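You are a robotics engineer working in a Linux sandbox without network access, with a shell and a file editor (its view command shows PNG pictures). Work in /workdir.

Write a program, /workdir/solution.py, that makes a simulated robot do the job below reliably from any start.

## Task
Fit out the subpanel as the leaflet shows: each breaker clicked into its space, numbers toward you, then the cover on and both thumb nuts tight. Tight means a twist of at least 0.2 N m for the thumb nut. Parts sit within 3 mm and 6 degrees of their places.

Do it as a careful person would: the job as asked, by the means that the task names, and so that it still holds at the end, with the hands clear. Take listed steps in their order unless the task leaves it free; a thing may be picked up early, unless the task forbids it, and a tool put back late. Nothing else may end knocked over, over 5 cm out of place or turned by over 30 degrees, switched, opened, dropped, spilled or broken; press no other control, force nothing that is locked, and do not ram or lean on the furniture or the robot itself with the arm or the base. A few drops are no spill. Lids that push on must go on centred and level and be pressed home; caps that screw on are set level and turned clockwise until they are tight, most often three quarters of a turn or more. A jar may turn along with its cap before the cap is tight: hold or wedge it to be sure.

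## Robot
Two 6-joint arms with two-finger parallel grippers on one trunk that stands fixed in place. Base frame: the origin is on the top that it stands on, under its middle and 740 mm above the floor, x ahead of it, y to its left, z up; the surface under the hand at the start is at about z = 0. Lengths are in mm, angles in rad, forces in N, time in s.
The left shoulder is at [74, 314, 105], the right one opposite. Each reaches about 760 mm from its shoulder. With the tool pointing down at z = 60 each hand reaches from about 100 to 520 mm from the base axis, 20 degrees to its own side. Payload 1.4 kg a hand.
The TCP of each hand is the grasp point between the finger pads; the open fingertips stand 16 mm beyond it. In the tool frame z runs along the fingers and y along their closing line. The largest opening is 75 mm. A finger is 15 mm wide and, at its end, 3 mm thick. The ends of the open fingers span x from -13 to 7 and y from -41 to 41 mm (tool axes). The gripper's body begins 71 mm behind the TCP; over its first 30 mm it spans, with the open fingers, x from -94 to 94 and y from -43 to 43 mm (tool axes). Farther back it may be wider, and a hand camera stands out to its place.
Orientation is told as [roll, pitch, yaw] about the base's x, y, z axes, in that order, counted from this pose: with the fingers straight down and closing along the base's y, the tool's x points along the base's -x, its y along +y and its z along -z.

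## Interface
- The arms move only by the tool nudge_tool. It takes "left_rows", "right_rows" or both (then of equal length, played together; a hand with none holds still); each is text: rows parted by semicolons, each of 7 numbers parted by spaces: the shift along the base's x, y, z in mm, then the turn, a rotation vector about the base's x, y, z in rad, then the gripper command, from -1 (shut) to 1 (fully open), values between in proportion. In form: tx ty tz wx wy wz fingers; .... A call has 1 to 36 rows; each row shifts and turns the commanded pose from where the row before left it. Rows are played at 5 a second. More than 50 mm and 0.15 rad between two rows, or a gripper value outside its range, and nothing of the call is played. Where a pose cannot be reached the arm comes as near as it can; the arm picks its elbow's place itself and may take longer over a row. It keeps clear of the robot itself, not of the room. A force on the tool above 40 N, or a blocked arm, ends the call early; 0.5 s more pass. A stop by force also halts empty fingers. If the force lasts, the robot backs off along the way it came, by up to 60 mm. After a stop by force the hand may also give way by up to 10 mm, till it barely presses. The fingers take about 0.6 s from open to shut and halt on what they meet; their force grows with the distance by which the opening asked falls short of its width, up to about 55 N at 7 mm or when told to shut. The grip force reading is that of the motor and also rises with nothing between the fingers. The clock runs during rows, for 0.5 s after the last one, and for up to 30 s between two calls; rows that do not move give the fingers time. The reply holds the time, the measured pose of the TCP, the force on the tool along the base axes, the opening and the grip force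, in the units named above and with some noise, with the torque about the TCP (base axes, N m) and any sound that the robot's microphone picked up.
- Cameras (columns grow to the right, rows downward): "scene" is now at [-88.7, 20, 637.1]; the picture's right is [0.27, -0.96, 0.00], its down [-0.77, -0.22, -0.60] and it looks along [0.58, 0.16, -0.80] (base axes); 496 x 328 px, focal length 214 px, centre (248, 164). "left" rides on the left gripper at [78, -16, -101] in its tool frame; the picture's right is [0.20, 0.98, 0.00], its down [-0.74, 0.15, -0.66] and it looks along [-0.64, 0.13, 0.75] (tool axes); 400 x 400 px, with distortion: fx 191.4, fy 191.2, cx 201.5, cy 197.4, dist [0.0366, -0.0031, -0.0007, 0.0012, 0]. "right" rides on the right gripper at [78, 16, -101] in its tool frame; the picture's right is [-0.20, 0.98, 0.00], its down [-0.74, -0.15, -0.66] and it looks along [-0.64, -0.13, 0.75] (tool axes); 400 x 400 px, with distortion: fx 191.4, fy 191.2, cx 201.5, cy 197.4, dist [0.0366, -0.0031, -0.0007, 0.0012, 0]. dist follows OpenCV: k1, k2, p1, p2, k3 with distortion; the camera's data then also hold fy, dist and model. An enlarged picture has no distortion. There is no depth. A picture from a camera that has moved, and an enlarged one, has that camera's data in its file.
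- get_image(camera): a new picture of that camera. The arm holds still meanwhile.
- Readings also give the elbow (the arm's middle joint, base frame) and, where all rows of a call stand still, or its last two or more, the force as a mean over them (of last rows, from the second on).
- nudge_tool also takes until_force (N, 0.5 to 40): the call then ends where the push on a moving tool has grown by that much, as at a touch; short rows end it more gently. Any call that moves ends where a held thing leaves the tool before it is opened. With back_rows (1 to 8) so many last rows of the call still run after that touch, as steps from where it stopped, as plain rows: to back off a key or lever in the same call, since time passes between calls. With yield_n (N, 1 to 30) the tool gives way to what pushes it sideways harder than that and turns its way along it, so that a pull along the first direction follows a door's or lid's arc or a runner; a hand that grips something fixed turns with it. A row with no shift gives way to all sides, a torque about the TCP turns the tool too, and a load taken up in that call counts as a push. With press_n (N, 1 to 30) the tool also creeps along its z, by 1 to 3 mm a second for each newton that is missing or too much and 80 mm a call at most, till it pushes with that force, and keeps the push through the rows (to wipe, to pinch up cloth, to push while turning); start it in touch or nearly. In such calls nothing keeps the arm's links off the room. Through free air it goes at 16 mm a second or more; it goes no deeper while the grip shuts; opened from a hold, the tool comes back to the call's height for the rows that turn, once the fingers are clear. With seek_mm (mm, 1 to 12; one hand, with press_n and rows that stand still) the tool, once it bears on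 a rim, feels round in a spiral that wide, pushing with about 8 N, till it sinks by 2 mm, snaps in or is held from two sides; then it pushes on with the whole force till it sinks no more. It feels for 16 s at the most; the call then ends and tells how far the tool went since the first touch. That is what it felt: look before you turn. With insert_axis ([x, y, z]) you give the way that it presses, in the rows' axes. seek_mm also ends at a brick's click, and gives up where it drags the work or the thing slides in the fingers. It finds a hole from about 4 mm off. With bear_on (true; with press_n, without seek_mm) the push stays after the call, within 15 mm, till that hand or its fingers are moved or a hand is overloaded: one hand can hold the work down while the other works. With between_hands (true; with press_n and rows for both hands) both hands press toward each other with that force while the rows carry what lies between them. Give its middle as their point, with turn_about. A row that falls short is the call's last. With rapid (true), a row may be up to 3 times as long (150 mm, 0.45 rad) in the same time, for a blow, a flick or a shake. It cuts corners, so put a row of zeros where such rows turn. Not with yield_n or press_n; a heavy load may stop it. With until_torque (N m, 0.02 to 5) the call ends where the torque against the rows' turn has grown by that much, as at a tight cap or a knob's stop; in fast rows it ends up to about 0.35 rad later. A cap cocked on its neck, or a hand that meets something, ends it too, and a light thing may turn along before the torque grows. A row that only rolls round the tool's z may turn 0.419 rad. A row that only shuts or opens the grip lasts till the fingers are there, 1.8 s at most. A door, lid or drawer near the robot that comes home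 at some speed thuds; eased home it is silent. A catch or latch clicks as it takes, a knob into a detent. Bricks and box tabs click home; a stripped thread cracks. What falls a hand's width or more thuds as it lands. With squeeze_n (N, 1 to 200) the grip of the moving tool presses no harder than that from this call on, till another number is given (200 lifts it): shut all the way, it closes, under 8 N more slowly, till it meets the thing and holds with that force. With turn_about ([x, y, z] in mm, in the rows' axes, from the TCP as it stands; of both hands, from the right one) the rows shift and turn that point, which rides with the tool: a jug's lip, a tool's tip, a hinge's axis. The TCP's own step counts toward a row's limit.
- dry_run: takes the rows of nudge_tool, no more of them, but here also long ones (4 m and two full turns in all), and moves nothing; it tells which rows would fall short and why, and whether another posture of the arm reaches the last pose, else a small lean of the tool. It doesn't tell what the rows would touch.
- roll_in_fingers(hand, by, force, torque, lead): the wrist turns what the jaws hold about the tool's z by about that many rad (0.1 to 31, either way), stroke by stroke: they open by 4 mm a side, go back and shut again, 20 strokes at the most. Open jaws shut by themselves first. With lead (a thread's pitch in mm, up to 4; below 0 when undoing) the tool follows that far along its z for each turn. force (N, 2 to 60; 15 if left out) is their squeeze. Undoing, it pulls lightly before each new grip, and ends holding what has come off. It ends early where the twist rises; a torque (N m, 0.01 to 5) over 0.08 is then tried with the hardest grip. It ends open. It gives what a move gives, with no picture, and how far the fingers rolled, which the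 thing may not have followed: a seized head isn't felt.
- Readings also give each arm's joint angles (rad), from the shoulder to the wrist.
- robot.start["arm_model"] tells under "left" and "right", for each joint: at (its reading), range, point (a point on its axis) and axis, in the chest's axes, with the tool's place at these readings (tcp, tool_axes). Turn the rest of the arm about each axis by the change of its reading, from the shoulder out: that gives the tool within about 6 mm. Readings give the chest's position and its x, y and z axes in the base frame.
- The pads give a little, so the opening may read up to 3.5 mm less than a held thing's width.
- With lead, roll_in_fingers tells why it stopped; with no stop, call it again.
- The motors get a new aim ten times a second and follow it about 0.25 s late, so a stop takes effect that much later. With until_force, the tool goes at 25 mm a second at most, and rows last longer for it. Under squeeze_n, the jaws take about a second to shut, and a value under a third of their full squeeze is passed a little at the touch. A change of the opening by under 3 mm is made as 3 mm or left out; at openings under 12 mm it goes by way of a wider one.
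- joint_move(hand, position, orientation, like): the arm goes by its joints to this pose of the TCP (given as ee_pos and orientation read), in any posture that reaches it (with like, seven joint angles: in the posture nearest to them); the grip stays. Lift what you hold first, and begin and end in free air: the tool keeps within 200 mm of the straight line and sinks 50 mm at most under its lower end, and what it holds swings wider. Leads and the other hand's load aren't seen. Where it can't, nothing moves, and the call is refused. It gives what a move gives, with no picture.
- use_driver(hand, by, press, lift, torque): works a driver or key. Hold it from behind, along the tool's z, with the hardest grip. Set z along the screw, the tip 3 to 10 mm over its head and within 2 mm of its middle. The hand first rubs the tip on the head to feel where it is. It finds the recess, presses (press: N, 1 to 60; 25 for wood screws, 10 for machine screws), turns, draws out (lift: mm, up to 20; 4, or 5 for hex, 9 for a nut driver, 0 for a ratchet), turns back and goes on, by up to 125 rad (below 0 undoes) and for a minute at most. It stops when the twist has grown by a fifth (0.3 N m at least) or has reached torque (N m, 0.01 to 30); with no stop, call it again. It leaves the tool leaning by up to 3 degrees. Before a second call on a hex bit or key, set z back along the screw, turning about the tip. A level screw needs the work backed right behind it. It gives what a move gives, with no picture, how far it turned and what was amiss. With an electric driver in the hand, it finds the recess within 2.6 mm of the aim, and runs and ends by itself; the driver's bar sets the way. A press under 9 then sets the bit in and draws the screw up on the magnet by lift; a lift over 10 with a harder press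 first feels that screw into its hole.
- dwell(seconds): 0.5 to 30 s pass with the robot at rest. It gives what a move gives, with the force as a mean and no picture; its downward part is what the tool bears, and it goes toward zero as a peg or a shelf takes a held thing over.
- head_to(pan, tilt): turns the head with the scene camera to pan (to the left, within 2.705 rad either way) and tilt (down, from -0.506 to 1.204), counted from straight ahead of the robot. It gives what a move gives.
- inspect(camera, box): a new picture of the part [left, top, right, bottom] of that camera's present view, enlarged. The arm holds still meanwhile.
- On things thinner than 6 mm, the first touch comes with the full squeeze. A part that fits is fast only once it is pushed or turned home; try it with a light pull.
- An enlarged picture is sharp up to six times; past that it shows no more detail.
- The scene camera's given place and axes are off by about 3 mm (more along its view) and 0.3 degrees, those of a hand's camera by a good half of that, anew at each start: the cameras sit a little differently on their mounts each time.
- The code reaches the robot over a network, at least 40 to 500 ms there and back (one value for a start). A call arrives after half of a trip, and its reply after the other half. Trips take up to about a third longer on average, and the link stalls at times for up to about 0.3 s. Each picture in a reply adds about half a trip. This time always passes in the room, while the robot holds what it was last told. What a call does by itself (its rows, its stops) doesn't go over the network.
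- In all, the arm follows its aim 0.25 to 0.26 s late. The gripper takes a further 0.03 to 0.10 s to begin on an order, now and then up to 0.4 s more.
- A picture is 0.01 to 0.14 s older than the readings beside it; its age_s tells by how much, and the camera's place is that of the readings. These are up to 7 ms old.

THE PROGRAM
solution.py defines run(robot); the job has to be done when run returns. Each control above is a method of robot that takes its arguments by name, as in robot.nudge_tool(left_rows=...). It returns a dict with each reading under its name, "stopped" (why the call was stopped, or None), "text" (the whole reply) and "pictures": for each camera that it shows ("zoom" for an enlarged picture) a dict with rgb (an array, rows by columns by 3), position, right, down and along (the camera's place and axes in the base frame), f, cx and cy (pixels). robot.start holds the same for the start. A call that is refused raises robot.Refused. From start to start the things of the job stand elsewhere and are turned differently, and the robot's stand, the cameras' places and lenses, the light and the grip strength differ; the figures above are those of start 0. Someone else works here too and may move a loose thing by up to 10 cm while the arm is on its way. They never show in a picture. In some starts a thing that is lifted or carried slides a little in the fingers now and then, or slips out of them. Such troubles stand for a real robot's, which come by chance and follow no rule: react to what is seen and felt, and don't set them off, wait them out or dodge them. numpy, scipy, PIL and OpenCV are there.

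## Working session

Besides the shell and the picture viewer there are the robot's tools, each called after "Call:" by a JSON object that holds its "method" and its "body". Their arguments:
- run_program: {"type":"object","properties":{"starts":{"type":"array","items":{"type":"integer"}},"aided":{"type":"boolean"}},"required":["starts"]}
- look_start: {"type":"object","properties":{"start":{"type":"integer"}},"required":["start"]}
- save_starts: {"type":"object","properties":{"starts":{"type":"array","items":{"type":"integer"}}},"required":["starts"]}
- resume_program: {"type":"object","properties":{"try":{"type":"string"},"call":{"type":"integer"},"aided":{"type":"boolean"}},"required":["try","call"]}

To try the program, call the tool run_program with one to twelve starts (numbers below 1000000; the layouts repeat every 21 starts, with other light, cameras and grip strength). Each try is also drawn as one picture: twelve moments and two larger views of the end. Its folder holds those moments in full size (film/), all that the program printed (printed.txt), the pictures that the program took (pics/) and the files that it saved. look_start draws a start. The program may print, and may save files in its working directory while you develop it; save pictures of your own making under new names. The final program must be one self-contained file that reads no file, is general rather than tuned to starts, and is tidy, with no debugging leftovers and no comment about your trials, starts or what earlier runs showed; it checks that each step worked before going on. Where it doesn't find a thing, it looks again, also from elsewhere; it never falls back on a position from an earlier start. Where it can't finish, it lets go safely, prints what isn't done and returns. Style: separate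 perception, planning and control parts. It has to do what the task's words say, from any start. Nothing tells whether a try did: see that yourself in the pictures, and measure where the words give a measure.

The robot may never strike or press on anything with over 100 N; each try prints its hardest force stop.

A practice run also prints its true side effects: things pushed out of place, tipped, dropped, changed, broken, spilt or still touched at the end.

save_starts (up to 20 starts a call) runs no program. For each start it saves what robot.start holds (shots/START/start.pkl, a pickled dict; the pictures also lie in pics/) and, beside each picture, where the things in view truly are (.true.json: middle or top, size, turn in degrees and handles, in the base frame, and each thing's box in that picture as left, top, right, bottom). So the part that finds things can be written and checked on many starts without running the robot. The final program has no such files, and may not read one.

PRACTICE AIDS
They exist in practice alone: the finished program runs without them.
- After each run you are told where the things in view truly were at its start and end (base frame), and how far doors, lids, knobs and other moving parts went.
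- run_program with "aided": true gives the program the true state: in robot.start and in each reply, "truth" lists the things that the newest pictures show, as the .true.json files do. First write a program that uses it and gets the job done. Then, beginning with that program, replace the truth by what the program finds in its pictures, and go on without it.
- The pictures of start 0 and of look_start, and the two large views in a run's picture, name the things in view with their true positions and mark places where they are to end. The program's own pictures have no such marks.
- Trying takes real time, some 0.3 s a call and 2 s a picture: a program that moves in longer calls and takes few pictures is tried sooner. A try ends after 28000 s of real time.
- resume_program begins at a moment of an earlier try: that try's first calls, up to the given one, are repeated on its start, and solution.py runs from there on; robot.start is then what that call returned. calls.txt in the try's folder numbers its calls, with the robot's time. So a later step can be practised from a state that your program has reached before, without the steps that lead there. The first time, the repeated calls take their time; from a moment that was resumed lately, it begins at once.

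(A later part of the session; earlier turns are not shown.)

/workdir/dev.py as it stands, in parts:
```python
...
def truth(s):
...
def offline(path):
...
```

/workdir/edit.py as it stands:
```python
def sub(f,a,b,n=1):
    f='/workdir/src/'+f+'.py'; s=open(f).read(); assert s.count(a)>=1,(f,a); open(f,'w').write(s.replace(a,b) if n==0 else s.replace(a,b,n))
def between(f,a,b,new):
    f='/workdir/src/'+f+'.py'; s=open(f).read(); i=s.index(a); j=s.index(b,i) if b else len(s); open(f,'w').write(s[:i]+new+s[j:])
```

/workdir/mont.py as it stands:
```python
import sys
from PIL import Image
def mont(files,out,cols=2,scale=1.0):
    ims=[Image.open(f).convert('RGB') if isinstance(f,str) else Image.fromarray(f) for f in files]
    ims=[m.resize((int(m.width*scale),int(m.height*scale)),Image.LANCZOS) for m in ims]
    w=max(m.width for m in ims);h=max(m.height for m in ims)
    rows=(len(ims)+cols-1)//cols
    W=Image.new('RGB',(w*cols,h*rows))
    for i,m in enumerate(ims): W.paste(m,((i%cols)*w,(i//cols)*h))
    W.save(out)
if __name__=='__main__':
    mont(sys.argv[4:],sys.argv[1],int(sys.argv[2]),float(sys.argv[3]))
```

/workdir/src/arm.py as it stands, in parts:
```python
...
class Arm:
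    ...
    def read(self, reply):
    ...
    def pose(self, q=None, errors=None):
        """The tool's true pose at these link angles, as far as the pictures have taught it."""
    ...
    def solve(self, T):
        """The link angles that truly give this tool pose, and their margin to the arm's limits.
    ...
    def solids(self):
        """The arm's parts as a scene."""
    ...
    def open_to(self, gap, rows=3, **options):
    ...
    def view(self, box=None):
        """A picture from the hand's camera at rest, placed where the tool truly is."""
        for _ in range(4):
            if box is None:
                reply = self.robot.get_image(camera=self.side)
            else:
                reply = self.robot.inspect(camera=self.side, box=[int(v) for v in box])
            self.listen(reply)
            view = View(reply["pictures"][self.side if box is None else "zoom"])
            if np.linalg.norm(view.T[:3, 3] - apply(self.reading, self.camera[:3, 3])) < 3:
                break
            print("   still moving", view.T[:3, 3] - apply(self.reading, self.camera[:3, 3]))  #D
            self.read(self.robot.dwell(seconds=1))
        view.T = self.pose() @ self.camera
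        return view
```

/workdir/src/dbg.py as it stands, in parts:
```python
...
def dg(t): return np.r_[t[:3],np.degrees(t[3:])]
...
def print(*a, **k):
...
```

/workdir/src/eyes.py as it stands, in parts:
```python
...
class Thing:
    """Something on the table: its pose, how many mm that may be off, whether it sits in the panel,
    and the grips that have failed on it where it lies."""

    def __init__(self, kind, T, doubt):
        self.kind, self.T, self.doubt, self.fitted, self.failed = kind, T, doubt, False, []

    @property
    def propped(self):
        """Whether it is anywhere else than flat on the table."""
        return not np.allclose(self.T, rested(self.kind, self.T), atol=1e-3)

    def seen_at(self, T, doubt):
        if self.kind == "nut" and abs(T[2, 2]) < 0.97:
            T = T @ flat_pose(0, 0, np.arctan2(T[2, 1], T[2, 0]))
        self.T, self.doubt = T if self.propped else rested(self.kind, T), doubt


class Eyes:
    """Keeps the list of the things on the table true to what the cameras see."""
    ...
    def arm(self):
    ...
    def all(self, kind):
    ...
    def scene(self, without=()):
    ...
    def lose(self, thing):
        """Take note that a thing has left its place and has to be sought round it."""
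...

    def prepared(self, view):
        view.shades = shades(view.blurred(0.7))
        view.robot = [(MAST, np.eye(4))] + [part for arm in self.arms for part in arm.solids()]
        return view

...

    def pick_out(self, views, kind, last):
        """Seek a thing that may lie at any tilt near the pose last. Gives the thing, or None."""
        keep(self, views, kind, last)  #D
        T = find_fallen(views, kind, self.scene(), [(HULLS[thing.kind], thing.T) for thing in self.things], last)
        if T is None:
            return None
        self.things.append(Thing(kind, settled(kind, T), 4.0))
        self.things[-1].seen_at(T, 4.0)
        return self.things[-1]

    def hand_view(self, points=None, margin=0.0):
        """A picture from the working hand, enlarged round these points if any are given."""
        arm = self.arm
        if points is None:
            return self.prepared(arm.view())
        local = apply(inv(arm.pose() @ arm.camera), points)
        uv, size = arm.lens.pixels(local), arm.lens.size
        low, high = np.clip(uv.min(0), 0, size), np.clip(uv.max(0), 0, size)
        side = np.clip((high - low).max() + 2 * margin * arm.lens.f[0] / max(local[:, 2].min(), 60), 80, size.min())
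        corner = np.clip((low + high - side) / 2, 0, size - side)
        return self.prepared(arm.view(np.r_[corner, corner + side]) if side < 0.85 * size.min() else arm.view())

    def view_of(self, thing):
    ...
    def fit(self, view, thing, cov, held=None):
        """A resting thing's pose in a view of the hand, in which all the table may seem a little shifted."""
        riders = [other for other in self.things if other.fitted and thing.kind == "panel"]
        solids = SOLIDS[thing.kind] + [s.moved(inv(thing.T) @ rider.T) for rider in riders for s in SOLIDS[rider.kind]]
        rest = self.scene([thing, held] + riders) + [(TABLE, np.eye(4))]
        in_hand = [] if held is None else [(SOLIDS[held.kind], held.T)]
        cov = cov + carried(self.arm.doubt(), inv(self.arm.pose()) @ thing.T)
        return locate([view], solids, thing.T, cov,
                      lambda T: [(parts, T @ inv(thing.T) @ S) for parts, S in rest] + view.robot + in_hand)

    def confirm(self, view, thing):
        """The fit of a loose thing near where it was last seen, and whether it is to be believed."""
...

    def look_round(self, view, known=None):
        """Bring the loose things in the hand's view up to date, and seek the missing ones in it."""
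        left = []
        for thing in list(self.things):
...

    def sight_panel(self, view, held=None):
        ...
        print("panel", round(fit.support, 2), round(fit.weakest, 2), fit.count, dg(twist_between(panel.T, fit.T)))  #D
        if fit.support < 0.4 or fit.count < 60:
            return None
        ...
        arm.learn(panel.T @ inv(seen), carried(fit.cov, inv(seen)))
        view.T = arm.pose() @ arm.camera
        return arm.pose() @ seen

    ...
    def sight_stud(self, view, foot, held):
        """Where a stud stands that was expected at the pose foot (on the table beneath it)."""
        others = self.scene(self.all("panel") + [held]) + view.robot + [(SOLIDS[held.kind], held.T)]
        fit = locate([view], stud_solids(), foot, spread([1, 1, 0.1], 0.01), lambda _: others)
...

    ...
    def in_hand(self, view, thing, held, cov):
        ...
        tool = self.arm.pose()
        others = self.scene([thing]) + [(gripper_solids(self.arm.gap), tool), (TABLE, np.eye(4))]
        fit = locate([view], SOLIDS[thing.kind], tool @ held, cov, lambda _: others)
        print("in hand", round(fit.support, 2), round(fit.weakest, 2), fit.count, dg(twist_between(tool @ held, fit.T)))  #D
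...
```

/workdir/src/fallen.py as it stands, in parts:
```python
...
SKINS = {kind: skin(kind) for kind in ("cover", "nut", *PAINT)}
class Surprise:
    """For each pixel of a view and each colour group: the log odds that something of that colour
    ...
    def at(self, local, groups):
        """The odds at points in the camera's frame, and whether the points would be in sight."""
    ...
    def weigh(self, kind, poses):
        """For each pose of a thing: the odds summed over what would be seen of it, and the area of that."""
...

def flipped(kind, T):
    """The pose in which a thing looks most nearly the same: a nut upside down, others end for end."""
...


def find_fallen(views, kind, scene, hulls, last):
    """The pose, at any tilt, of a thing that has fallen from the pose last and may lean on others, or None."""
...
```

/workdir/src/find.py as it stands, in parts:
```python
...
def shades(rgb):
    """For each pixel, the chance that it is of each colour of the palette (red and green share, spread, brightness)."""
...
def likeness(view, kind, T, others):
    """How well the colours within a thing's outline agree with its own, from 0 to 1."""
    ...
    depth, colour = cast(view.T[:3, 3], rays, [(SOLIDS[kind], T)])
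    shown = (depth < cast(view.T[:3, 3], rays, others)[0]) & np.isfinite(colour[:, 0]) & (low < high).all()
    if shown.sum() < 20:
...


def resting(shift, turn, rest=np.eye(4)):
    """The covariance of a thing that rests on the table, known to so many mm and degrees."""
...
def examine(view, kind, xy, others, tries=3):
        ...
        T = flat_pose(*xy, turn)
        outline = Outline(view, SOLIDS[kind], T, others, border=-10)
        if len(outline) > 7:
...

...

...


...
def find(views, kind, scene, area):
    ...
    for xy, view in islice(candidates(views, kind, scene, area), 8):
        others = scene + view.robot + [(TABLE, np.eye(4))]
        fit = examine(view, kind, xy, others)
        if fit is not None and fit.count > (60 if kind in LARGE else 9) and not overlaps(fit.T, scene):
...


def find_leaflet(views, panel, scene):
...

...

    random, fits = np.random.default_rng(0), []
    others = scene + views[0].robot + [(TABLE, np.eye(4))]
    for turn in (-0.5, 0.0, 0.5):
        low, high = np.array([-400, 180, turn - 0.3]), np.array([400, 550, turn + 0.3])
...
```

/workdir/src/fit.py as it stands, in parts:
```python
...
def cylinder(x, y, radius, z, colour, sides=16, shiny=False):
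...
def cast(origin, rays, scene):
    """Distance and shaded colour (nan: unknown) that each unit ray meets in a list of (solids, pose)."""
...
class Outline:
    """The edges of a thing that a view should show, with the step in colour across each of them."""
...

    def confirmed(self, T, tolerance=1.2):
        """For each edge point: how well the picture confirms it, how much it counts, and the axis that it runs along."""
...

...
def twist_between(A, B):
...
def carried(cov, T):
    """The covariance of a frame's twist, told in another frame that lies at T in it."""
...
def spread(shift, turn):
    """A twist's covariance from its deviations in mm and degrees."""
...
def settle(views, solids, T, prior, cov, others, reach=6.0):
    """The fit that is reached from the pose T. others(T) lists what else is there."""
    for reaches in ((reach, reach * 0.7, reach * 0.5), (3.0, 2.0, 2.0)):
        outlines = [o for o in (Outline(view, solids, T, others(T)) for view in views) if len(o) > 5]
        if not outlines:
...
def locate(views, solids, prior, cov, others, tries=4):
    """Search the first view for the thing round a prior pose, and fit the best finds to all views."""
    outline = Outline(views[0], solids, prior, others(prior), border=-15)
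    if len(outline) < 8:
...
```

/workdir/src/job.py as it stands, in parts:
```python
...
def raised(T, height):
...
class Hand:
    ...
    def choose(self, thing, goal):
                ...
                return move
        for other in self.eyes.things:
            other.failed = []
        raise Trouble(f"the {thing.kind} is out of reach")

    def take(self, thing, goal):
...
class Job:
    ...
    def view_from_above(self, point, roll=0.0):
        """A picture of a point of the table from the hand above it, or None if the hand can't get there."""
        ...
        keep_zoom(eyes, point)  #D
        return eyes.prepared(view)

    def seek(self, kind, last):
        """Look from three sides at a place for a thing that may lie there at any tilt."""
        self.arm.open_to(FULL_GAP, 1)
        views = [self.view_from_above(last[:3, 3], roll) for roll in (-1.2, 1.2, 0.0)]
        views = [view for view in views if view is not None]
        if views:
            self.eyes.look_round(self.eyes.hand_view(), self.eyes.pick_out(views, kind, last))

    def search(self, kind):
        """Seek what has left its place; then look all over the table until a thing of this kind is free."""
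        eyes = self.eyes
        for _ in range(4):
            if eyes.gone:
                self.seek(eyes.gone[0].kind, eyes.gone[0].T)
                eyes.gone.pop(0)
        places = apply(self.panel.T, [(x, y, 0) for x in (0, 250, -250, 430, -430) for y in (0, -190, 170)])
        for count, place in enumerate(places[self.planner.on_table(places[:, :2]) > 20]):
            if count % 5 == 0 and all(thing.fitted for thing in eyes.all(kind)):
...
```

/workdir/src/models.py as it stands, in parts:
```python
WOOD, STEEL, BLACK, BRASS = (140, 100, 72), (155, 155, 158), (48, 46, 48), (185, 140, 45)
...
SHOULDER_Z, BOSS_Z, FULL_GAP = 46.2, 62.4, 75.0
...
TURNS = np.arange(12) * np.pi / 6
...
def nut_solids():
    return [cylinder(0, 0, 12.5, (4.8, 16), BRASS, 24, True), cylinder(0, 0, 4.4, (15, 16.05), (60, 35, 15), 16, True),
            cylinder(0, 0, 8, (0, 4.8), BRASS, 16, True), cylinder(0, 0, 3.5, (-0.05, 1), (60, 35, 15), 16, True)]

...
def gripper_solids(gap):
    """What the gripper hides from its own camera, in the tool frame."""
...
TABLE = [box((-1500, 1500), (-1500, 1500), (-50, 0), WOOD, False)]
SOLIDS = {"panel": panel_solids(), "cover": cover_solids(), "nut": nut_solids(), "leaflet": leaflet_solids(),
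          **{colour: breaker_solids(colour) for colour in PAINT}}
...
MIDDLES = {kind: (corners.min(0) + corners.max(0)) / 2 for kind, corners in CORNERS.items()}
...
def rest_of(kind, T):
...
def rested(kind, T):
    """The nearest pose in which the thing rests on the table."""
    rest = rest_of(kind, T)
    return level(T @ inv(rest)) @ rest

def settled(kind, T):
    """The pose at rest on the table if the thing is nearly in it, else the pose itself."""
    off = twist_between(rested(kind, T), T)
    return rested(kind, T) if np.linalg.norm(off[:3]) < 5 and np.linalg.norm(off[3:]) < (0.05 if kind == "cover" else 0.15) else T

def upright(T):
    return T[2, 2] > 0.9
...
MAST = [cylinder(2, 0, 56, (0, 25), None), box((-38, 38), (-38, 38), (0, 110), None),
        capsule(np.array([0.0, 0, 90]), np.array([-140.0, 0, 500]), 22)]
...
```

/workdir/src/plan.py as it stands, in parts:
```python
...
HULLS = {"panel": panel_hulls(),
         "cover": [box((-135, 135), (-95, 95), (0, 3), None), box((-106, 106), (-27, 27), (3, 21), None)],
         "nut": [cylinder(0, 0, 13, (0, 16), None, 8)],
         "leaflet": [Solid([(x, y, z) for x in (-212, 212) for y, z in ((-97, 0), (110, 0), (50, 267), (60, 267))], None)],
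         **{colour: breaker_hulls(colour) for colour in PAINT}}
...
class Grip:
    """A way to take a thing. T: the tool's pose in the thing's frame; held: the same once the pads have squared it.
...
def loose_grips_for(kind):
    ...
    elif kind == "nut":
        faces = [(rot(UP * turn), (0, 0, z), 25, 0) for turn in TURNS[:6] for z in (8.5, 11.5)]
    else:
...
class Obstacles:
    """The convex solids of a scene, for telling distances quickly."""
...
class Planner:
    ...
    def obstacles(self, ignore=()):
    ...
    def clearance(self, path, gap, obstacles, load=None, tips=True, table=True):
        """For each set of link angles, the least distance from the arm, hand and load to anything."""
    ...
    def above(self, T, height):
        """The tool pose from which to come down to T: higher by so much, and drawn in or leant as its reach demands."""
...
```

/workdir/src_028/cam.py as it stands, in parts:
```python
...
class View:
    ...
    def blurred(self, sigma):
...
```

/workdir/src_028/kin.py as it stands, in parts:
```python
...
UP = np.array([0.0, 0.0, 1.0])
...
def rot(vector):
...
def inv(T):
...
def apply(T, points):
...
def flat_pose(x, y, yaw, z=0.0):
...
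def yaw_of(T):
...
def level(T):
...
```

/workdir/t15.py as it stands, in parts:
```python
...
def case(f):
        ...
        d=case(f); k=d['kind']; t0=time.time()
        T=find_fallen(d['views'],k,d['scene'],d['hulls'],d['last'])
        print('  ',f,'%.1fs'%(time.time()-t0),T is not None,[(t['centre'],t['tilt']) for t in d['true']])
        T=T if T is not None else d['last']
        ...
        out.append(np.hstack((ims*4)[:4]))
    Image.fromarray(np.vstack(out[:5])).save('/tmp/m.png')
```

View /tmp/m.png

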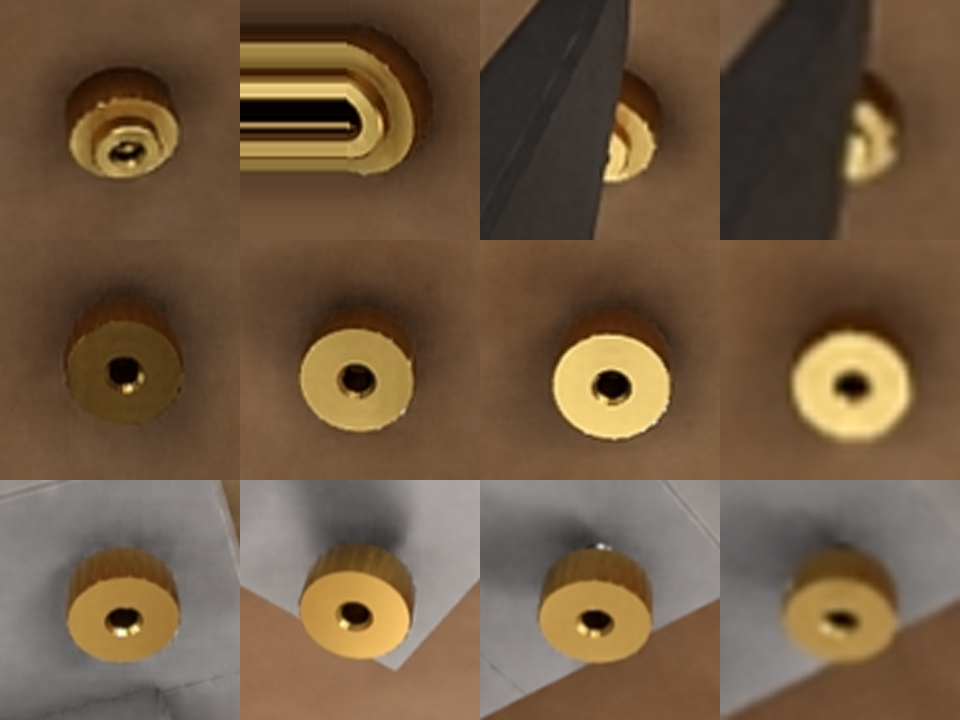

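```bash
cd /workdir && cat > /tmp/e.py <<'EOF'
import sys; sys.path.insert(0,'/workdir')
from edit import *
sub('models','cylinder(0, 0, 8, (0, 4.8), BRASS, 16, True), cylinder(0, 0, 3.5, (-0.05, 1)','cylinder(0, 0, 7.1, (0, 4.8), BRASS, 16, True), cylinder(0, 0, 4.2, (-0.05, 1)')
between('fallen','def flipped',None,'''def lookalikes(kind, T):
    """Other poses in which a thing would look much the same: a nut at any tilt, others end for end."""
    if kind != "nut":
        return [T @ flat_pose(0, 0, np.pi)]
    turns = [np.eye(3), rot([np.pi, 0, 0])] + [rot(UP * turn) @ rot([0, -np.pi / 2, 0]) for turn in TURNS]
    return [pose(R, apply(T, MIDDLES[kind]) - R @ MIDDLES[kind]) for R in turns]


def tumbling(kind, shift, turn):
    """The covariance of a thing that may be shifted by so many mm and turned any way round its middle."""
    return carried(spread(shift, turn), pose(None, -MIDDLES[kind]))


class FallenSearch:
    """A search, in several views, for a thing that may lie at any tilt and lean on others."""

    def __init__(self, views, kind, scene, hulls):
        self.views, self.kind, self.random = views, kind, np.random.default_rng(0)
        self.maps, self.obstacles = [Surprise(view, scene) for view in views], Obstacles(hulls + [(TABLE, np.eye(4))])
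        self.others = scene + [(TABLE, np.eye(4))]
        points = SKINS[kind][0]
        self.corners, self.size = points[ConvexHull(points).vertices[::2]], np.ptp(points, axis=0).max()

    def apart(self, poses):
        return self.obstacles.apart(self.corners @ poses[:, :3, :3].transpose(0, 2, 1) + poses[:, None, :3, 3])

    def merit(self, poses):
        """How well the colours speak for each pose, less what it sinks into things or floats above them."""
        apart = self.apart(poses)
        misfit = np.maximum(-apart - 3, 0).mean(1) * 4 + np.maximum(apart.min(1) - 8, 0)
        return sum(each.weigh(self.kind, poses)[0] for each in self.maps) / len(self.maps) - 2 * misfit

    def shaken(self, poses, count, shift, turn):
        poses, middle = np.repeat(poses, count, 0), MIDDLES[self.kind]
        moves = self.random.normal(size=(len(poses), 6)) * np.r_[np.ones(3) * shift, np.ones(3) * turn]
        moves[::count] = 0
        centres = poses[:, :3, :3] @ middle + poses[:, :3, 3] + moves[:, :3]
        poses[:, :3, :3] = rot(moves[:, 3:]) @ poses[:, :3, :3]
        poses[:, :3, 3] = centres - poses[:, :3, :3] @ middle
        return poses

    def straight_down(self, last):
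        """The pose in which the thing first meets something when it is let down from the pose last."""
        poses = np.array([pose(None, -UP * drop) @ last for drop in np.arange(0, 300, 3.0)])
        return poses[(self.apart(poses).min(1) < 0).argmax()]

    def by_colour(self, last):
        """Poses at any tilt that put one of the thing's colours where it is most surprising."""
        points, _, groups = SKINS[self.kind]
        places = last[:3, 3] * [1, 1, 0] + self.random.uniform([-220, -220, 4], [220, 220, 150], (400000, 3))
        poses = []
        for group in np.unique(groups[np.bincount(groups)[groups] > 10]):
            odds = sum(np.prod(each.at(apply(inv(each.view.T), places), group), 0) for each in self.maps)
            likely = self.random.choice(places[np.argsort(-odds)[:1500]], 6000)
            turns = Rotation.from_quat(self.random.normal(size=(6000, 4))).as_matrix()
            marks = self.random.choice(points[groups == group], 6000)
            poses += [pose(R, place - R @ mark) for R, place, mark in zip(turns, likely, marks)]
        return np.array(poses)

    def improved(self, poses, count):
        """The best few different poses that are reached from these by climbing in merit."""
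        for keep, step in ((120, 1.0), (120, 0.7), (80, 0.5), (60, 0.4), (40, 0.25), (40, 0.15)):
            poses = poses[np.argsort(-self.merit(poses))[:keep]]
            poses = self.shaken(poses, 25, step * min(self.size / 12, 12), step * (0.05 if self.kind == "cover" else 0.3))
            poses = poses[self.merit(poses).reshape(keep, -1).argmax(1) + 25 * np.arange(keep)]
        score, best = self.merit(poses), []
        while len(best) < count and score.max() > 0:
            best.append(poses[score.argmax()])
            apart = (poses - best[-1])[:, :3]
            score[np.abs(apart[..., :3]).max((1, 2)) + np.linalg.norm(apart @ np.r_[MIDDLES[self.kind], 1], axis=1) / self.size < 0.4] = 0
        return best

    def fitted(self, T, share=1.0):
        """The fit to the edges in the pictures near a pose."""
        cov = tumbling(self.kind, share * min(self.size / 16, 10), share * (4 if self.kind == "cover" else 8))
        views = sorted(self.views, key=lambda view: -len(Outline(view, SOLIDS[self.kind], T, view.robot)))
        return locate(views, SOLIDS[self.kind], T, cov, lambda _: self.others, tries=2)

    def worth(self, fit):
        return (fit.count > 20) * (0.8 * fit.support + 0.2 * fit.weakest + 0.1 * np.log(np.clip(self.merit(fit.T[None])[0], 5, 80) / 20))

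    def best(self, last):
        """The likeliest pose of a thing that has come from the pose last, and how far it is to be trusted."""
        landed, cover = self.straight_down(last), self.kind == "cover"
        starts = self.improved(self.shaken(landed[None], 5000, [40, 40, 15] if cover else 14, 0.2), 3)
        anywhere = self.shaken(level(last)[None], 9000, [70, 70, 1], [0, 0, 0.6]) if cover else self.by_colour(last)
        fits = [self.fitted(T) for T in starts + self.improved(anywhere, 5)] + [self.fitted(landed, 1.6)]
        best = max(fits, key=self.worth)
        fits += [self.fitted(T, 0.4) for T in [best.T, rested(self.kind, best.T), *lookalikes(self.kind, best.T)[:2]]]
        best = max(fits, key=self.worth)
        print("fallen", self.kind, apply(best.T, MIDDLES[self.kind]), (100 * best.T[2, :3]).round(), best.count, "%.2f %.2f %.0f" % (best.support, best.weakest, self.merit(best.T[None])[0]), [round(100 * self.worth(f)) for f in fits])  #D
        return best.T, self.worth(best)
''')
sub('fit','''        outlines = [o for o in (Outline(view, solids, T, others(T)) for view in views) if len(o) > 5]''','''        outlines = [o for o in (Outline(view, solids, T, others(T) + view.robot) for view in views) if len(o) > 5]''')
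sub('fit','outline = Outline(views[0], solids, prior, others(prior), border=-15)','outline = Outline(views[0], solids, prior, others(prior) + views[0].robot, border=-15)')
sub('find','''    others = scene + views[0].robot + [(TABLE, np.eye(4))]
    for turn''','''    others = scene + [(TABLE, np.eye(4))]
    for turn''')
sub('find','outline = Outline(view, SOLIDS[kind], T, others, border=-10)','outline = Outline(view, SOLIDS[kind], T, others + view.robot, border=-10)')
sub('find','others = scene + view.robot + [(TABLE, np.eye(4))]\n        fit = examine','others = scene + [(TABLE, np.eye(4))]\n        fit = examine')
sub('find','cast(view.T[:3, 3], rays, others)[0])','cast(view.T[:3, 3], rays, others + view.robot)[0])')
sub('eyes','for parts, S in rest] + view.robot + in_hand)','for parts, S in rest] + in_hand)')
sub('eyes','others = self.scene(self.all("panel") + [held]) + view.robot + [','others = self.scene(self.all("panel") + [held]) + [')
sub('eyes','''        others = self.scene([thing]) + [(gripper_solids(self.arm.gap), tool), (TABLE, np.eye(4))]
''','''        others = self.scene([thing]) + [(TABLE, np.eye(4))]
''')
sub('eyes','''        view.T = arm.pose() @ arm.camera
''','''        view.T, view.robot = arm.pose() @ arm.camera, self.robot_solids()
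''')
sub('eyes','''    def prepared(self, view):
        view.shades = shades(view.blurred(0.7))
        view.robot = [(MAST, np.eye(4))] + [part for arm in self.arms for part in arm.solids()]
''','''    def robot_solids(self):
        return [(MAST, np.eye(4))] + [part for arm in self.arms for part in arm.solids()]

    def prepared(self, view):
        view.shades, view.robot = shades(view.blurred(0.7)), self.robot_solids()
''')
sub('job','return eyes.prepared(view)','return view')
between('eyes','    def pick_out','    def hand_view','''    def pick_out(self, views, kind, last):
        """The likeliest pose of a thing that may lie at any tilt near the pose last, and how far it is to be trusted."""
        keep(self, views, kind, last)  #D
        return FallenSearch(views, kind, self.scene(), [(HULLS[thing.kind], thing.T) for thing in self.things]).best(last)

    def add_fallen(self, kind, T):
        thing = Thing(kind, settled(kind, T), 4.0)
        thing.fallen = True
        self.things.append(thing)
        return thing

''')
sub('eyes','''self.kind, self.T, self.doubt, self.fitted, self.failed = kind, T, doubt, False, []
''','''self.kind, self.T, self.doubt, self.fitted, self.fallen, self.failed = kind, T, doubt, False, False, []
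''')
sub('eyes','''whether it sits in the panel,
    and the grips''','''whether it sits in the panel,
    whether it has been down, and the grips''')
between('eyes','    def confirm','    def look_round','''    def confirm(self, view, thing, doubt=None):
        """The fit of a loose thing near where it was last seen, and whether it is to be believed."""
        doubt = doubt or thing.doubt
        if thing.propped:
            cov = tumbling(thing.kind, 2.5, 1.5 if thing.kind == "cover" else 4)
        else:
            cov = resting(doubt, min(0.6 * doubt, 12), rest_of(thing.kind, thing.T))
        fit = self.fit(view, thing, cov)
        return fit, (fit.count > 12 and fit.support > 0.45 and fit.weakest > 0.3
                     and likeness(view, thing.kind, fit.T, self.scene([thing])) > 0.25)

    def tilt_of_nut(self, view, nut):
        """The pose of a nut that may have landed any way up."""
        others = self.scene([nut]) + [(TABLE, np.eye(4))]
        fits = [locate([view], SOLIDS["nut"], T, tumbling("nut", 2.5, 5), lambda _: others, 2) for T in [nut.T, *lookalikes("nut", nut.T)]]
        print("tilt", [(round(f.support, 2), f.count, round(f.T[2, 2], 1)) for f in fits])  #D
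        return max(fits, key=lambda fit: fit.support + 0.05 * upright(fit.T)).T

    def look_at(self, thing):
        """Look at a loose thing and what lies round it. Gives its pose as the hand sees it, or None if it has gone."""
        view = self.view_of(thing)
        if thing.kind == "nut" and thing.fallen:
            thing.T = settled("nut", self.tilt_of_nut(view, thing))
        fit, there = self.confirm(view, thing)
        for doubt in (20, 45) if thing.kind == "cover" else ():
            fit, there = (fit, there) if there else self.confirm(view, thing, doubt)
        print("look", thing.kind, round(fit.support, 2), round(fit.weakest, 2), fit.count, there, dg(twist_between(thing.T, fit.T)))  #D
        if not there:
            self.lose(thing)
            return None
        if thing.kind != "nut":
            T, others = lookalikes(thing.kind, fit.T)[0], self.scene([thing]) + [(TABLE, fit.T @ inv(thing.T))]
            turned = settle([view], SOLIDS[thing.kind], T, T, spread(1, 1), lambda _: others, 4.0)
            fit = turned if turned.support > fit.support + 0.04 else fit
            print("   turned", round(turned.support, 2))  #D
        thing.seen_at(fit.T, 3.0)
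        self.look_round(self.hand_view(), thing)
        return fit.T if thing.kind != "nut" or upright(fit.T) else pose(thing.T[:3, :3], fit.T[:3, 3])

''')
sub('eyes','if fit.support < 0.4 or fit.count < 60:','if fit.support < 0.4 or fit.weakest < 0.33 or fit.count < 60:')
between('job','    def seek(','    def search','''    def seek(self, kind, last):
        """Look from three sides at a place for a thing that may lie there at any tilt, and again at what seems to be it."""
        eyes = self.eyes
        self.arm.open_to(FULL_GAP, 1)
        for again in (False, True):
            point = apply(last, MIDDLES[kind])
            views = [self.view_from_above(point, roll) for roll in ((1.0, -0.7, 0.2) if again else (-1.2, 1.2, 0.0))]
            views = [view for view in views if view is not None]
            last, trust = eyes.pick_out(views, kind, last) if views else (last, 0.0)
            if trust < 0.35 or trust > 0.68 and np.linalg.norm((apply(last, MIDDLES[kind]) - point)[:2]) < 70:
                break
        if trust > 0.55:
            eyes.look_at(eyes.add_fallen(kind, last))
        else:
            eyes.look_round(eyes.hand_view())

''')
sub('job','''        for other in self.eyes.things:
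            other.failed = []
''','''        for other in self.eyes.things:
            other.failed = []
        self.eyes.lose(thing)
''')
s=open('/workdir/t15.py').read()
s=s.replace("T=find_fallen(d['views'],k,d['scene'],d['hulls'],d['last'])","T,w=FallenSearch(d['views'],k,d['scene'],d['hulls']).best(d['last'])").replace("T is not None,[","round(w,2),[").replace("np.vstack(out[:5])","np.vstack(out[:4])")
open('/workdir/t15.py','w').write(s)
EOF
python3 /tmp/e.py; (python3 t15.py runs/030_start0/seek_* > /tmp/a.txt 2>&1 &); python3 t15.py runs/030_start2/seek_* runs/030_start20/seek_* > /tmp/b.txt 2>&1; sleep 20; cat /tmp/a.txt /tmp/b.txt | cut -c1-190
```

```text
fallen white [463.1 419.   33.3] [ -0.  -1. 100.] 255 0.93 0.91 103 [106, 106, 85, 106, 85, 39, 106, 106, 106, 86]
   runs/030_start0/seek_160_white.pkl 7.4s 1.06 [([469.0, 421.0, 36.0], 0)]
fallen white [421.8 414.   11.5] [-100.   -7.   -0.] 239 0.81 0.79 111 [94, 94, 85, 83, 94, 82, 82, 95, -3, 94, 94, 83]
   runs/030_start0/seek_188_white.pkl 7.7s 0.95 [([428.0, 415.0, 12.0], 90)]
fallen red [626.8 238.9  11.9] [100.   5.   1.] 164 0.74 0.71 90 [87, 74, 87, 4, 87, 87, 74]
   runs/030_start0/seek_268_red.pkl 6.9s 0.87 [([628.0, 242.0, 15.0], 90), ([441.0, 153.0, 62.0], 0)]
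fallen yellow [322.6  58.8  66.5] [-64.  14.  75.] 246 0.75 0.80 83 [90, 89, 89, 89, 86, 68, 42, 0, 89, -1, 71]
   runs/030_start0/seek_368_yellow.pkl 8.6s 0.9 [([325.0, 62.0, 65.0], 41)]
fallen blue [454.1 474.3   9.4] [100.  -1.   3.] 177 0.80 0.75 101 [86, 19, 91, 93, 86, 93, 85, 1, 93, 92, 86]
   runs/030_start0/seek_467_blue.pkl 7.8s 0.93 [([421.0, 136.0, 62.0], 0), ([460.0, 474.0, 12.0], 90)]
fallen blue [322.  264.8  12.5] [-100.    1.   -2.] 212 0.70 0.66 94 [83, 76, 83, 76, 74, 11, 83, 83, 75]
   runs/030_start0/seek_518_blue.pkl 7.3s 0.83 [([421.0, 136.0, 62.0], 0), ([326.0, 267.0, 12.0], 90)]
fallen cover [412.  481.8   7.6] [ -0.  -3. 100.] 983 0.81 0.76 328 [92, 93, 94, 93, 91, 83]
   runs/030_start0/seek_641_cover.pkl 6.9s 0.94 [([419.0, 482.0, 11.0], 0)]
fallen cover [422.2 444.8   8.2] [  0.  -4. 100.] 903 0.74 0.74 316 [86, 85, 88, 86, 86, 76]
   runs/030_start0/seek_668_cover.pkl 5.7s 0.88 [([428.0, 445.0, 11.0], 0)]
fallen cover [439.3 494.6   7.1] [ -1.  -3. 100.] 700 0.80 0.80 277 [93, 93, 93, 93, 92, 84]
   runs/030_start0/seek_764_cover.pkl 5.6s 0.93 [([445.0, 495.0, 11.0], 0)]
fallen nut [444.7 247.5  89.3] [ -3.  -0. 100.] 180 0.84 0.82 292 [95, 96, 96, 96, 96, 96, 96, 97, 96, 97, 0, 96, 65]
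   runs/030_start0/seek_834_nut.pkl 12.8s 0.97 [([274.0, -66.0, 8.0], 0), ([449.0, 251.0, 91.0], 0)]
fallen nut [445.4 248.   89.1] [  1.   7. 100.] 182 0.83 0.82 296 [96, 96, 96, 96, 96, 97, 97, 96, 96, 97, 0, 97, 65]
   runs/030_start0/seek_863_nut.pkl 14.3s 0.97 [([274.0, -66.0, 8.0], 0), ([449.0, 251.0, 91.0], 0)]
fallen nut [388.8  15.6  93.5] [  1.   1. 100.] 185 0.85 0.82 275 [97, 98, 97, 97, 97, 98, 98, 97, 95, 98, 0, 98, 72]
   runs/030_start0/seek_952_nut.pkl 10.9s 0.98 [([392.0, 20.0, 91.0], 0), ([449.0, 251.0, 91.0], 0)]
fallen white [379.7 230.7  70. ] [ 3. 27. 96.] 284 0.71 0.66 34 [75, 74, 56, 35, 25, 62, 53, 60, 25, 75, 9, 51]
   runs/030_start2/seek_322_white.pkl 7.9s 0.75 [([374.0, 224.0, 70.0], 15)]
fallen green [123.7 125.1  26.4] [100.  -2.   4.] 227 0.57 0.38 65 [31, 10, 9, 63, 49, 65, 29, 37, -5, 64, 65, 63]
   runs/030_start2/seek_45_green.pkl 9.5s 0.65 [([123.0, 123.0, 25.0], 90)]
fallen red [197.  241.8  11.1] [100.   4.  -1.] 131 0.54 0.46 83 [3, 61, 66, -7, 66, 66, 63]
   runs/030_start2/seek_56_red.pkl 6.6s 0.66 [([518.0, 424.0, 36.0], 0), ([195.0, 241.0, 12.0], 90)]
fallen red [216.5 121.6  23.3] [93. -1. 37.] 262 0.70 0.70 136 [84, 84, 84, 84, 70, 84, 0, 84, 60, 70]
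   runs/030_start20/seek_106_red.pkl 6.9s 0.84 [([560.0, 310.0, 36.0], 0), ([218.0, 121.0, 23.0], 69)]
fallen red [199.6 204.7  12.6] [100.  -1.   1.] 198 0.75 0.68 91 [88, 86, 88, 80, 88, 77, 86, 2, 87, 88, 79]
   runs/030_start20/seek_130_red.pkl 7.8s 0.88 [([560.0, 310.0, 36.0], 0), ([200.0, 204.0, 12.0], 90)]
fallen blue [  95.1 -131.9   15.1] [-100.   -1.   -0.] 197 0.77 0.70 111 [89, 89, 88, 87, 89, -4, 89, 89, 86]
   runs/030_start20/seek_250_blue.pkl 6.9s 0.89 [([100.0, -131.0, 12.0], 90), ([684.0, 461.0, 36.0], 0)]
fallen blue [114.9  27.8  12. ] [-100.    1.   -0.] 250 0.70 0.64 129 [82, 82, 82, 82, 74, -5, 82, 83, 73]
   runs/030_start20/seek_280_blue.pkl 7.9s 0.83 [([117.0, 27.0, 12.0], 90), ([684.0, 461.0, 36.0], 0)]
fallen green [ 12.5 118.7  35.3] [  1.   0. 100.] 254 0.70 0.68 61 [78, 78, 77, 77, 81, 43, 46, 25, -3, 77, 77, 38]
   runs/030_start20/seek_32_green.pkl 11.0s 0.81 [([11.0, 114.0, 36.0], 0)]
fallen yellow [415.1 450.9  33.2] [  1.  -2. 100.] 261 0.85 0.79 76 [97, 97, 78, 77, 42, 13, 98, 97, 97, 77]
   runs/030_start20/seek_498_yellow.pkl 7.1s 0.98 [([413.0, 449.0, 36.0], 0)]
fallen blue [589.3 434.   11.5] [-100.   -1.    1.] 259 0.75 0.72 119 [88, 88, 88, 88, 71, 73, -3, 88, 88, 71]
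   runs/030_start20/seek_562_blue.pkl 6.7s 0.88 [([436.0, 134.0, 62.0], 0), ([586.0, 434.0, 12.0], 90)]
fallen cover [672.7 449.3  10. ] [ -0.  -1. 100.] 1184 0.68 0.64 255 [81, 47, 33, 79, -7, 81, 80, 58]
   runs/030_start20/seek_651_cover.pkl 5.9s 0.81 [([670.0, 452.0, 11.0], 0)]
fallen cover [673.1 448.5   8.7] [ -1.  -1. 100.] 1078 0.62 0.59 267 [74, 74, 74, 75, 75, 55]
   runs/030_start20/seek_665_cover.pkl 5.6s 0.75 [([670.0, 452.0, 11.0], 0)]
fallen nut [195.8   8.    7.5] [ -0.   1. 100.] 170 0.78 0.73 183 [89, 90, 88, 75, 83, 76, 76, 78, 91, 91, 91, 91, 79]
   runs/030_start20/seek_731_nut.pkl 11.0s 0.91 [([198.0, 9.0, 8.0], 0), ([253.0, -60.0, 8.0], 0)]
fallen nut [168.3 -49.   10.3] [ -4.  -7. 100.] 180 0.82 0.83 185 [78, 77, 79, 96, 96, 82, 77, 80, 80, 96, 95, 96, 80]
   runs/030_start20/seek_764_nut.pkl 10.3s 0.96 [([173.0, -49.0, 8.0], 0), ([253.0, -60.0, 8.0], 0)]
fallen nut [ 216.1 -135.8    3.5] [ 33. -35.  87.] 132 0.80 0.81 80 [90, 84, 91, 87, 94, -5, 94, 66, 92, 88]
   runs/030_start20/seek_793_nut.pkl 10.5s 0.94 [([222.0, -137.0, 8.0], 180), ([253.0, -60.0, 8.0], 0)]
```

```bash
cd /workdir && cat > t16.py <<'EOF'
from t15 import *
class E: pass
for f in sys.argv[1:]:
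    d=case(f); print(f,[(t['centre'],t['tilt']) for t in d['true']])
    T,w=FallenSearch(d['views'],'nut',d['scene'],d['hulls']).best(d['last'])
    e=Eyes(None,[]); e.things=[Thing(k,S,1) for k,S in d['things']]; n=Thing('nut',T,3); e.things.append(n)
    for z in d['zooms']:
        R=e.tilt_of_nut(z,n); print('   ->',R[2,:3],apply(R,MIDDLES['nut']))
EOF
python3 t16.py runs/030_start20/seek_*nut* runs/030_start0/seek_834* | sed 's/np.float64//g; s/[(),]//g' | cut -c1-260
```

```text
runs/030_start20/seek_731_nut.pkl [[198.0 9.0 8.0] 0 [253.0 -60.0 8.0] 0]
fallen nut [195.8   8.    7.5] [ -0.   1. 100.] 170 0.78 0.73 183 [89 90 88 75 83 76 76 78 91 91 91 91 79]
tilt [0.84 68 1.0 0.82 74 1.0 0.56 86 -1.0 0.39 73 0.1 0.48 84 0.1 0.49 90 0.1 0.45 85 0.1 0.42 75 0.1 0.54 71 -0.0 0.46 58 -0.1 0.46 65 0.1 0.44 66 -0.1 0.39 65 -0.1 0.49 62 -0.1 0.43 46 0.0]
   -> [-0. -0.  1.] [194.8   8.2   8. ]
tilt [0.87 67 1.0 0.87 68 1.0 0.56 86 -1.0 0.57 67 0.2 0.43 64 0.1 0.43 56 -0.1 0.52 51 0.1 0.55 78 0.1 0.46 85 0.0 0.47 90 0.1 0.47 76 0.1 0.43 75 0.2 0.59 77 0.0 0.51 60 -0.1 0.48 65 0.1]
   -> [ 0. -0.  1.] [195.4   8.1   7.8]
tilt [0.89 72 1.0 0.88 73 1.0 0.56 85 -1.0 0.43 68 0.1 0.55 69 -0.1 0.49 80 0.1 0.45 79 0.2 0.47 89 0.1 0.46 81 0.1 0.4 84 0.0 0.51 59 0.0 0.46 68 0.1 0.45 59 0.1 0.56 66 0.1 0.47 66 0.1]
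   -> [ 0. -0.  1.] [197.3   8.2   8.9]
runs/030_start20/seek_764_nut.pkl [[173.0 -49.0 8.0] 0 [253.0 -60.0 8.0] 0]
fallen nut [168.3 -49.   10.3] [ -4.  -7. 100.] 180 0.82 0.83 185 [78 77 79 96 96 82 77 80 80 96 95 96 80]
tilt [0.81 67 1.0 0.82 68 1.0 0.53 92 -1.0 0.44 77 0.1 0.47 81 0.1 0.48 79 0.1 0.51 72 0.2 0.37 83 -0.0 0.48 47 -0.1 0.49 59 -0.1 0.55 59 -0.3 0.34 58 -0.1 0.46 58 -0.1 0.46 58 -0.0 0.36 79 -0.0]
   -> [-0. -0.  1.] [167.1 -50.6  10.6]
tilt [0.84 67 1.0 0.88 73 1.0 0.56 91 -1.0 0.58 67 0.1 0.46 69 0.1 0.46 62 -0.1 0.48 51 -0.0 0.42 86 0.0 0.44 87 0.1 0.5 90 0.1 0.44 86 0.1 0.56 80 0.1 0.49 51 0.0 0.46 67 -0.1 0.47 69 0.0]
   -> [ 0. -0.  1.] [168.7 -49.8   9.5]
tilt [0.89 72 1.0 0.88 67 1.0 0.55 93 -1.0 0.48 65 -0.1 0.49 70 0.0 0.43 85 -0.0 0.44 85 0.1 0.45 91 0.1 0.41 85 0.0 0.49 80 0.2 0.46 58 -0.0 0.41 62 0.0 0.43 69 0.1 0.47 63 0.1 0.44 69 0.1]
   -> [0. 0. 1.] [169.4 -49.7  10.7]
runs/030_start20/seek_793_nut.pkl [[222.0 -137.0 8.0] 180 [253.0 -60.0 8.0] 0]
fallen nut [ 216.1 -135.8    3.5] [ 33. -35.  87.] 132 0.80 0.81 80 [90 84 91 87 94 -5 94 66 92 88]
tilt [0.74 61 0.9 0.89 65 1.0 0.89 83 -1.0 0.65 64 0.1 0.61 64 -0.0 0.59 73 -0.1 0.61 68 -0.1 0.63 66 -0.1 0.73 64 -0.0 0.72 55 -0.0 0.69 57 -0.0 0.73 58 0.0 0.72 55 0.0 0.7 54 0.0 0.65 55 -0.1]
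   -> [-0. -0.  1.] [ 218.7 -138.1    5.4]
tilt [0.82 22 0.9 0.82 35 1.0 0.9 37 -1.0 0.68 24 0.0 0.67 15 -0.0 0.71 51 0.0 0.58 54 0.1 0.72 37 -0.1 0.69 26 -0.0 0.64 32 -0.0 0.74 15 -0.0 0.73 30 0.0 0.62 33 0.0 0.65 25 0.1 0.68 24 -0.0]
   -> [ 0.  -0.1 -1. ] [ 217.6 -138.5    5. ]
tilt [0.58 33 0.9 0.65 34 1.0 0.68 41 -1.0 0.69 23 0.0 0.67 50 -0.0 0.69 42 -0.1 0.47 44 -0.0 0.67 24 -0.0 0.7 13 -0.0 0.62 16 -0.0 0.83 31 -0.1 0.7 30 0.1 0.59 26 0.1 0.66 25 0.0 0.8 23 0.1]
   -> [ 1.   0.  -0.1] [ 213.9 -137.8    4. ]
runs/030_start0/seek_834_nut.pkl [[274.0 -66.0 8.0] 0 [449.0 251.0 91.0] 0]
fallen nut [444.7 247.5  89.3] [ -3.  -0. 100.] 180 0.84 0.82 292 [95 96 96 96 96 96 96 97 96 97 0 96 65]
tilt [0.91 64 1.0 0.91 66 1.0 0.6 92 -1.0 0.44 67 0.1 0.43 60 0.1 0.43 74 0.0 0.42 77 -0.0 0.52 90 -0.1 0.41 76 0.0 0.44 79 0.0 0.5 70 -0.1 0.42 66 0.2 0.51 64 0.1 0.61 77 0.1 0.49 64 0.2]
   -> [ 0. -0.  1.] [445.8 247.7  89.1]
tilt [0.9 71 1.0 0.87 80 1.0 0.6 96 -1.0 0.59 70 -0.2 0.55 78 0.1 0.63 78 0.1 0.47 67 0.2 0.45 59 -0.1 0.42 53 0.1 0.43 78 -0.0 0.41 82 0.0 0.53 96 -0.1 0.4 90 0.0 0.4 86 0.0 0.58 71 -0.0]
   -> [0. 0. 1.] [444.8 247.1  89.5]
tilt [0.92 63 1.0 0.9 74 1.0 0.6 93 -1.0 0.67 72 0.0 0.47 70 0.1 0.53 69 0.2 0.49 54 0.0 0.48 74 -0.0 0.43 78 -0.0 0.6 93 -0.0 0.46 86 -0.0 0.48 73 0.2 0.44 75 0.1 0.47 61 0.1 0.44 71 0.1]
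   -> [0. 0. 1.] [445.6 247.3  89.2]
```

```bash
cd /workdir && cat > /tmp/e.py <<'EOF'
import sys; sys.path.insert(0,'/workdir')
from edit import *
sub('eyes','key=lambda fit: fit.support + 0.05 * upright(fit.T)).T','key=lambda fit: fit.count * (fit.support - 0.55)).T')
sub('eyes','print("tilt", [(round(f.support, 2), f.count, round(f.T[2, 2], 1)) for f in fits])','print("tilt", " ".join("%.2f/%d/%.1f" % (f.support, f.count, f.T[2, 2]) for f in fits))')
sub('plan','for z in (8.5, 11.5)]','for z in (3.5, 8.5, 12)]')
between('models','    off = twist_between(rested(kind, T), T)','def upright','''    rest = rested(kind, T)
    tilt, height = np.arccos(min(rest[2, :3] @ T[2, :3], 1)), (apply(T, MIDDLES[kind]) - apply(rest, MIDDLES[kind]))[2]
    return rest if height < 5 and tilt < {"cover": 0.06, "nut": 0.3}.get(kind, 0.15) else T


''')
sub('models','''    rest = rest_of(kind, T)
    return level(T @ inv(rest)) @ rest''','''    rest = rest_of(kind, T)
    return flat_pose(*apply(T, MIDDLES[kind])[:2], yaw_of(T @ inv(rest))) @ rest''')
EOF
python3 /tmp/e.py; python3 -c "
from dev import *
print(MIDDLES)"; sed -n '/=== the second thumb/,$p' runs/028_start17/printed.txt | head -30 | cut -c1-150; grep "found\|leaflet" runs/028_start17/printed.txt; cat > /tmp/t.py <<'EOF'
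import sys; sys.path.insert(0,'/workdir')
from dev import *
for k,v in truth(17).items(): print(k,[(T[:2,3],round(np.degrees(yaw_of(T)))) for T in v])
EOF
python3 /tmp/t.py; cat t9.py
```

```text
{'panel': array([ 0.,  0., 45.]), 'cover': array([ 0. ,  0. , 10.4]), 'nut': array([0., 0., 8.]), 'leaflet': array([  0. , -19.5, 132.5]), 'red': array([ 0. ,  0. , 35.5]), 'green': array([ 0. ,  0. , 35.5]), 'blue': array([ 0. ,  0. , 35.5]), 'yellow': array([ 0. ,  0. , 35.5]), 'white': array([ 0. ,  0. , 35.5])}
=== the second thumb nut  t=779
move nut B0.3 None 
look nut 0.0 200 False [-1.2 -0.5  0.  -0.   0.  -0. ]
Trouble with the second thumb nut: the nut is no longer where it was.
=== the second thumb nut  t=790
found nut [ 582. -281.] 3 
move nut B-0.3 [ 500. -166.    0.] 
look nut 0.73 177 True [-1.8 -0.4 -0.3 -0.2  0.3  1.5]
Trouble with the second thumb nut: the nut is out of reach.
=== the second thumb nut  t=806
Trouble with the second thumb nut: the nut is out of reach.
=== the second thumb nut  t=809
Trouble with the second thumb nut: the nut is out of reach.
=== the second thumb nut  t=811
Trouble with the second thumb nut: the nut is out of reach.
=== the second thumb nut  t=814
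Trouble with the second thumb nut: the nut is out of reach.
=== the second thumb nut  t=816
Trouble with the second thumb nut: the nut is out of reach.
=== clearing the hand  t=820
Not done: the second thumb nut.
found panel [ 373. -278.] -45 
leaflet [658.9 -42.2] -57 2.48 0.91 202
leaflet [672.3 -74.3] -36 2.77 0.91 220
leaflet [674.4 -73.7] -34 2.72 0.91 220
found leaflet [665. -58.] -39 
found cover [305. 127.] -38 
found green [ 493. -514.] -38 
found red [ 150. -174.] -49 
found red [ 485. -419.] -44 
found blue [ 717. -441.] -63 
found blue [122.  35.] -15 
found yellow [  63. -119.] -23 
found white [160. -48.] -45 
found nut [ 535. -442.] 14 
found nut [ 537. -444.] 6 
found nut [ 582. -281.] 3 
kitchen subpanel [(array([ 379., -281.]), -45)]
panel cover [(array([311., 127.]), -38)]
green double breaker [(array([ 503., -521.]), -36)]
red breaker [(array([ 155., -176.]), -50), (array([ 495., -425.]), -44)]
blue breaker [(array([ 729., -447.]), -63), (array([126.,  34.]), -15)]
white breaker [(array([165., -49.]), -45)]
yellow breaker [(array([  67., -120.]), -23)]
thumb nut [(array([ 586., -283.]), -11), (array([ 540., -445.]), -15)]
subpanel leaflet [(array([671., -58.]), -39)]
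from t5 import *
import t5
def drawmap(pl,th,name,extra=()):
    im=np.full((700,700,3),255,np.uint8)
    f=lambda p:np.round(np.c_[350-np.asarray(p)[:,1]*.45,560-np.asarray(p)[:,0]*.45]).astype(np.int32)
    g=GRID[::3,::3].reshape(-1,2); 
    for p in f(g[pl.on_table(g)>0]): cv2.circle(im,tuple(p),1,(220,200,170),-1)
    for sol,T in pl.fixed+[(HULLS[t.kind],t.T) for t in th]:
        for s in sol: cv2.polylines(im,[cv2.convexHull(f(apply(T,s.vertices)))],True,(0,0,0))
    for T,k in extra: cv2.polylines(im,[cv2.convexHull(f(apply(T,HULLS[k][0].vertices)))],True,(255,0,0))
    return im
if __name__=='__main__':
    arm,pl,th,P=setup(18)
    th[:]=[t for t in th if t.kind not in PAINT]; t=th[1]; ex=[]; T0=t.T
    for i in range(3):
        d=pl.drag_for(t); T,sh=d; pt=apply(inv(t.T)@T,[0,0,17])[:2]; L_=np.linalg.norm(sh); print(pt,sh); t.T=dragged(t.T,pt,sh[:2]/L_,L_*.93,.9)[-1]; ex.append((t.T,'cover'))
    t.T=T0
    a=drawmap(pl,th,'',ex)
    arm,pl,th,P=setup(4); b=drawmap(pl,th,'')
    Image.fromarray(np.hstack([a,b])).save('pics/m.png')
```

```bash
cd /workdir && cat > /tmp/t.py <<'EOF'
import sys; sys.path.insert(0,'/workdir')
from dev import *
job=offline(glob.glob('runs/028_start17/state_step10_*')[0]); E=job.eyes; pl=job.planner; arm=job.arm
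n=[t for t in E.all('nut') if not t.fitted][0]; n.T=flat_pose(580.5,-281.5,0); ob=pl.obstacles([n])
print(arm.errors[:6]*1000,arm.errors[6:])
res=[]
for turn in np.arange(0,6.28,.13):
  for lean in np.arange(-.6,.7,.1):
    for tilt in (0,-.15,.15,-.3,.3):
        g=Grip(0,lean,4+18*abs(tilt),25,frame=pose(rot(UP*turn)@pose(rot([tilt,0,0]))[:3,:3]))
        T=n.T@g.T; q,m=arm.solve(T); q2,m2=arm.solve(raised(T,15))
        if min(m,m2)>.05:
            c=pl.clearance([q,q2],47,ob,tips=False).min(); res.append((c,turn,lean,tilt,min(m,m2),pl.above(T,55) is not None))
res.sort(reverse=True)
for t in (0,.15,.3): print(np.round([r for r in res if abs(r[3])==t][:5],2).tolist())
EOF
python3 /tmp/t.py
```

```text
[ 4.3 -3.5  3.6 25.1 10.6 18.1] [ 0.8  2.  -2.4 -0.3  0.7  0.1]
[[15.42, 5.07, -0.5, 0.0, 0.11, 1.0], [14.6, 5.07, -0.4, 0.0, 0.09, 1.0], [13.85, 5.07, -0.6, 0.0, 0.13, 1.0], [12.83, 5.07, -0.3, 0.0, 0.07, 1.0], [9.78, 5.2, -0.6, 0.0, 0.2, 1.0]]
[[16.58, 4.81, -0.4, 0.15, 0.08, 1.0], [15.41, 4.81, -0.5, 0.15, 0.07, 1.0], [15.4, 4.94, -0.5, 0.15, 0.16, 1.0], [14.82, 5.33, -0.4, -0.15, 0.06, 1.0], [14.52, 5.2, -0.5, -0.15, 0.06, 1.0]]
[[15.82, 2.6, 0.6, 0.3, 0.12, 1.0], [15.72, 4.29, -0.1, 0.3, 0.08, 1.0], [14.96, 2.73, 0.5, 0.3, 0.09, 1.0], [14.19, 4.55, -0.2, 0.3, 0.14, 1.0], [14.19, 4.42, -0.2, 0.3, 0.09, 1.0]]
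```

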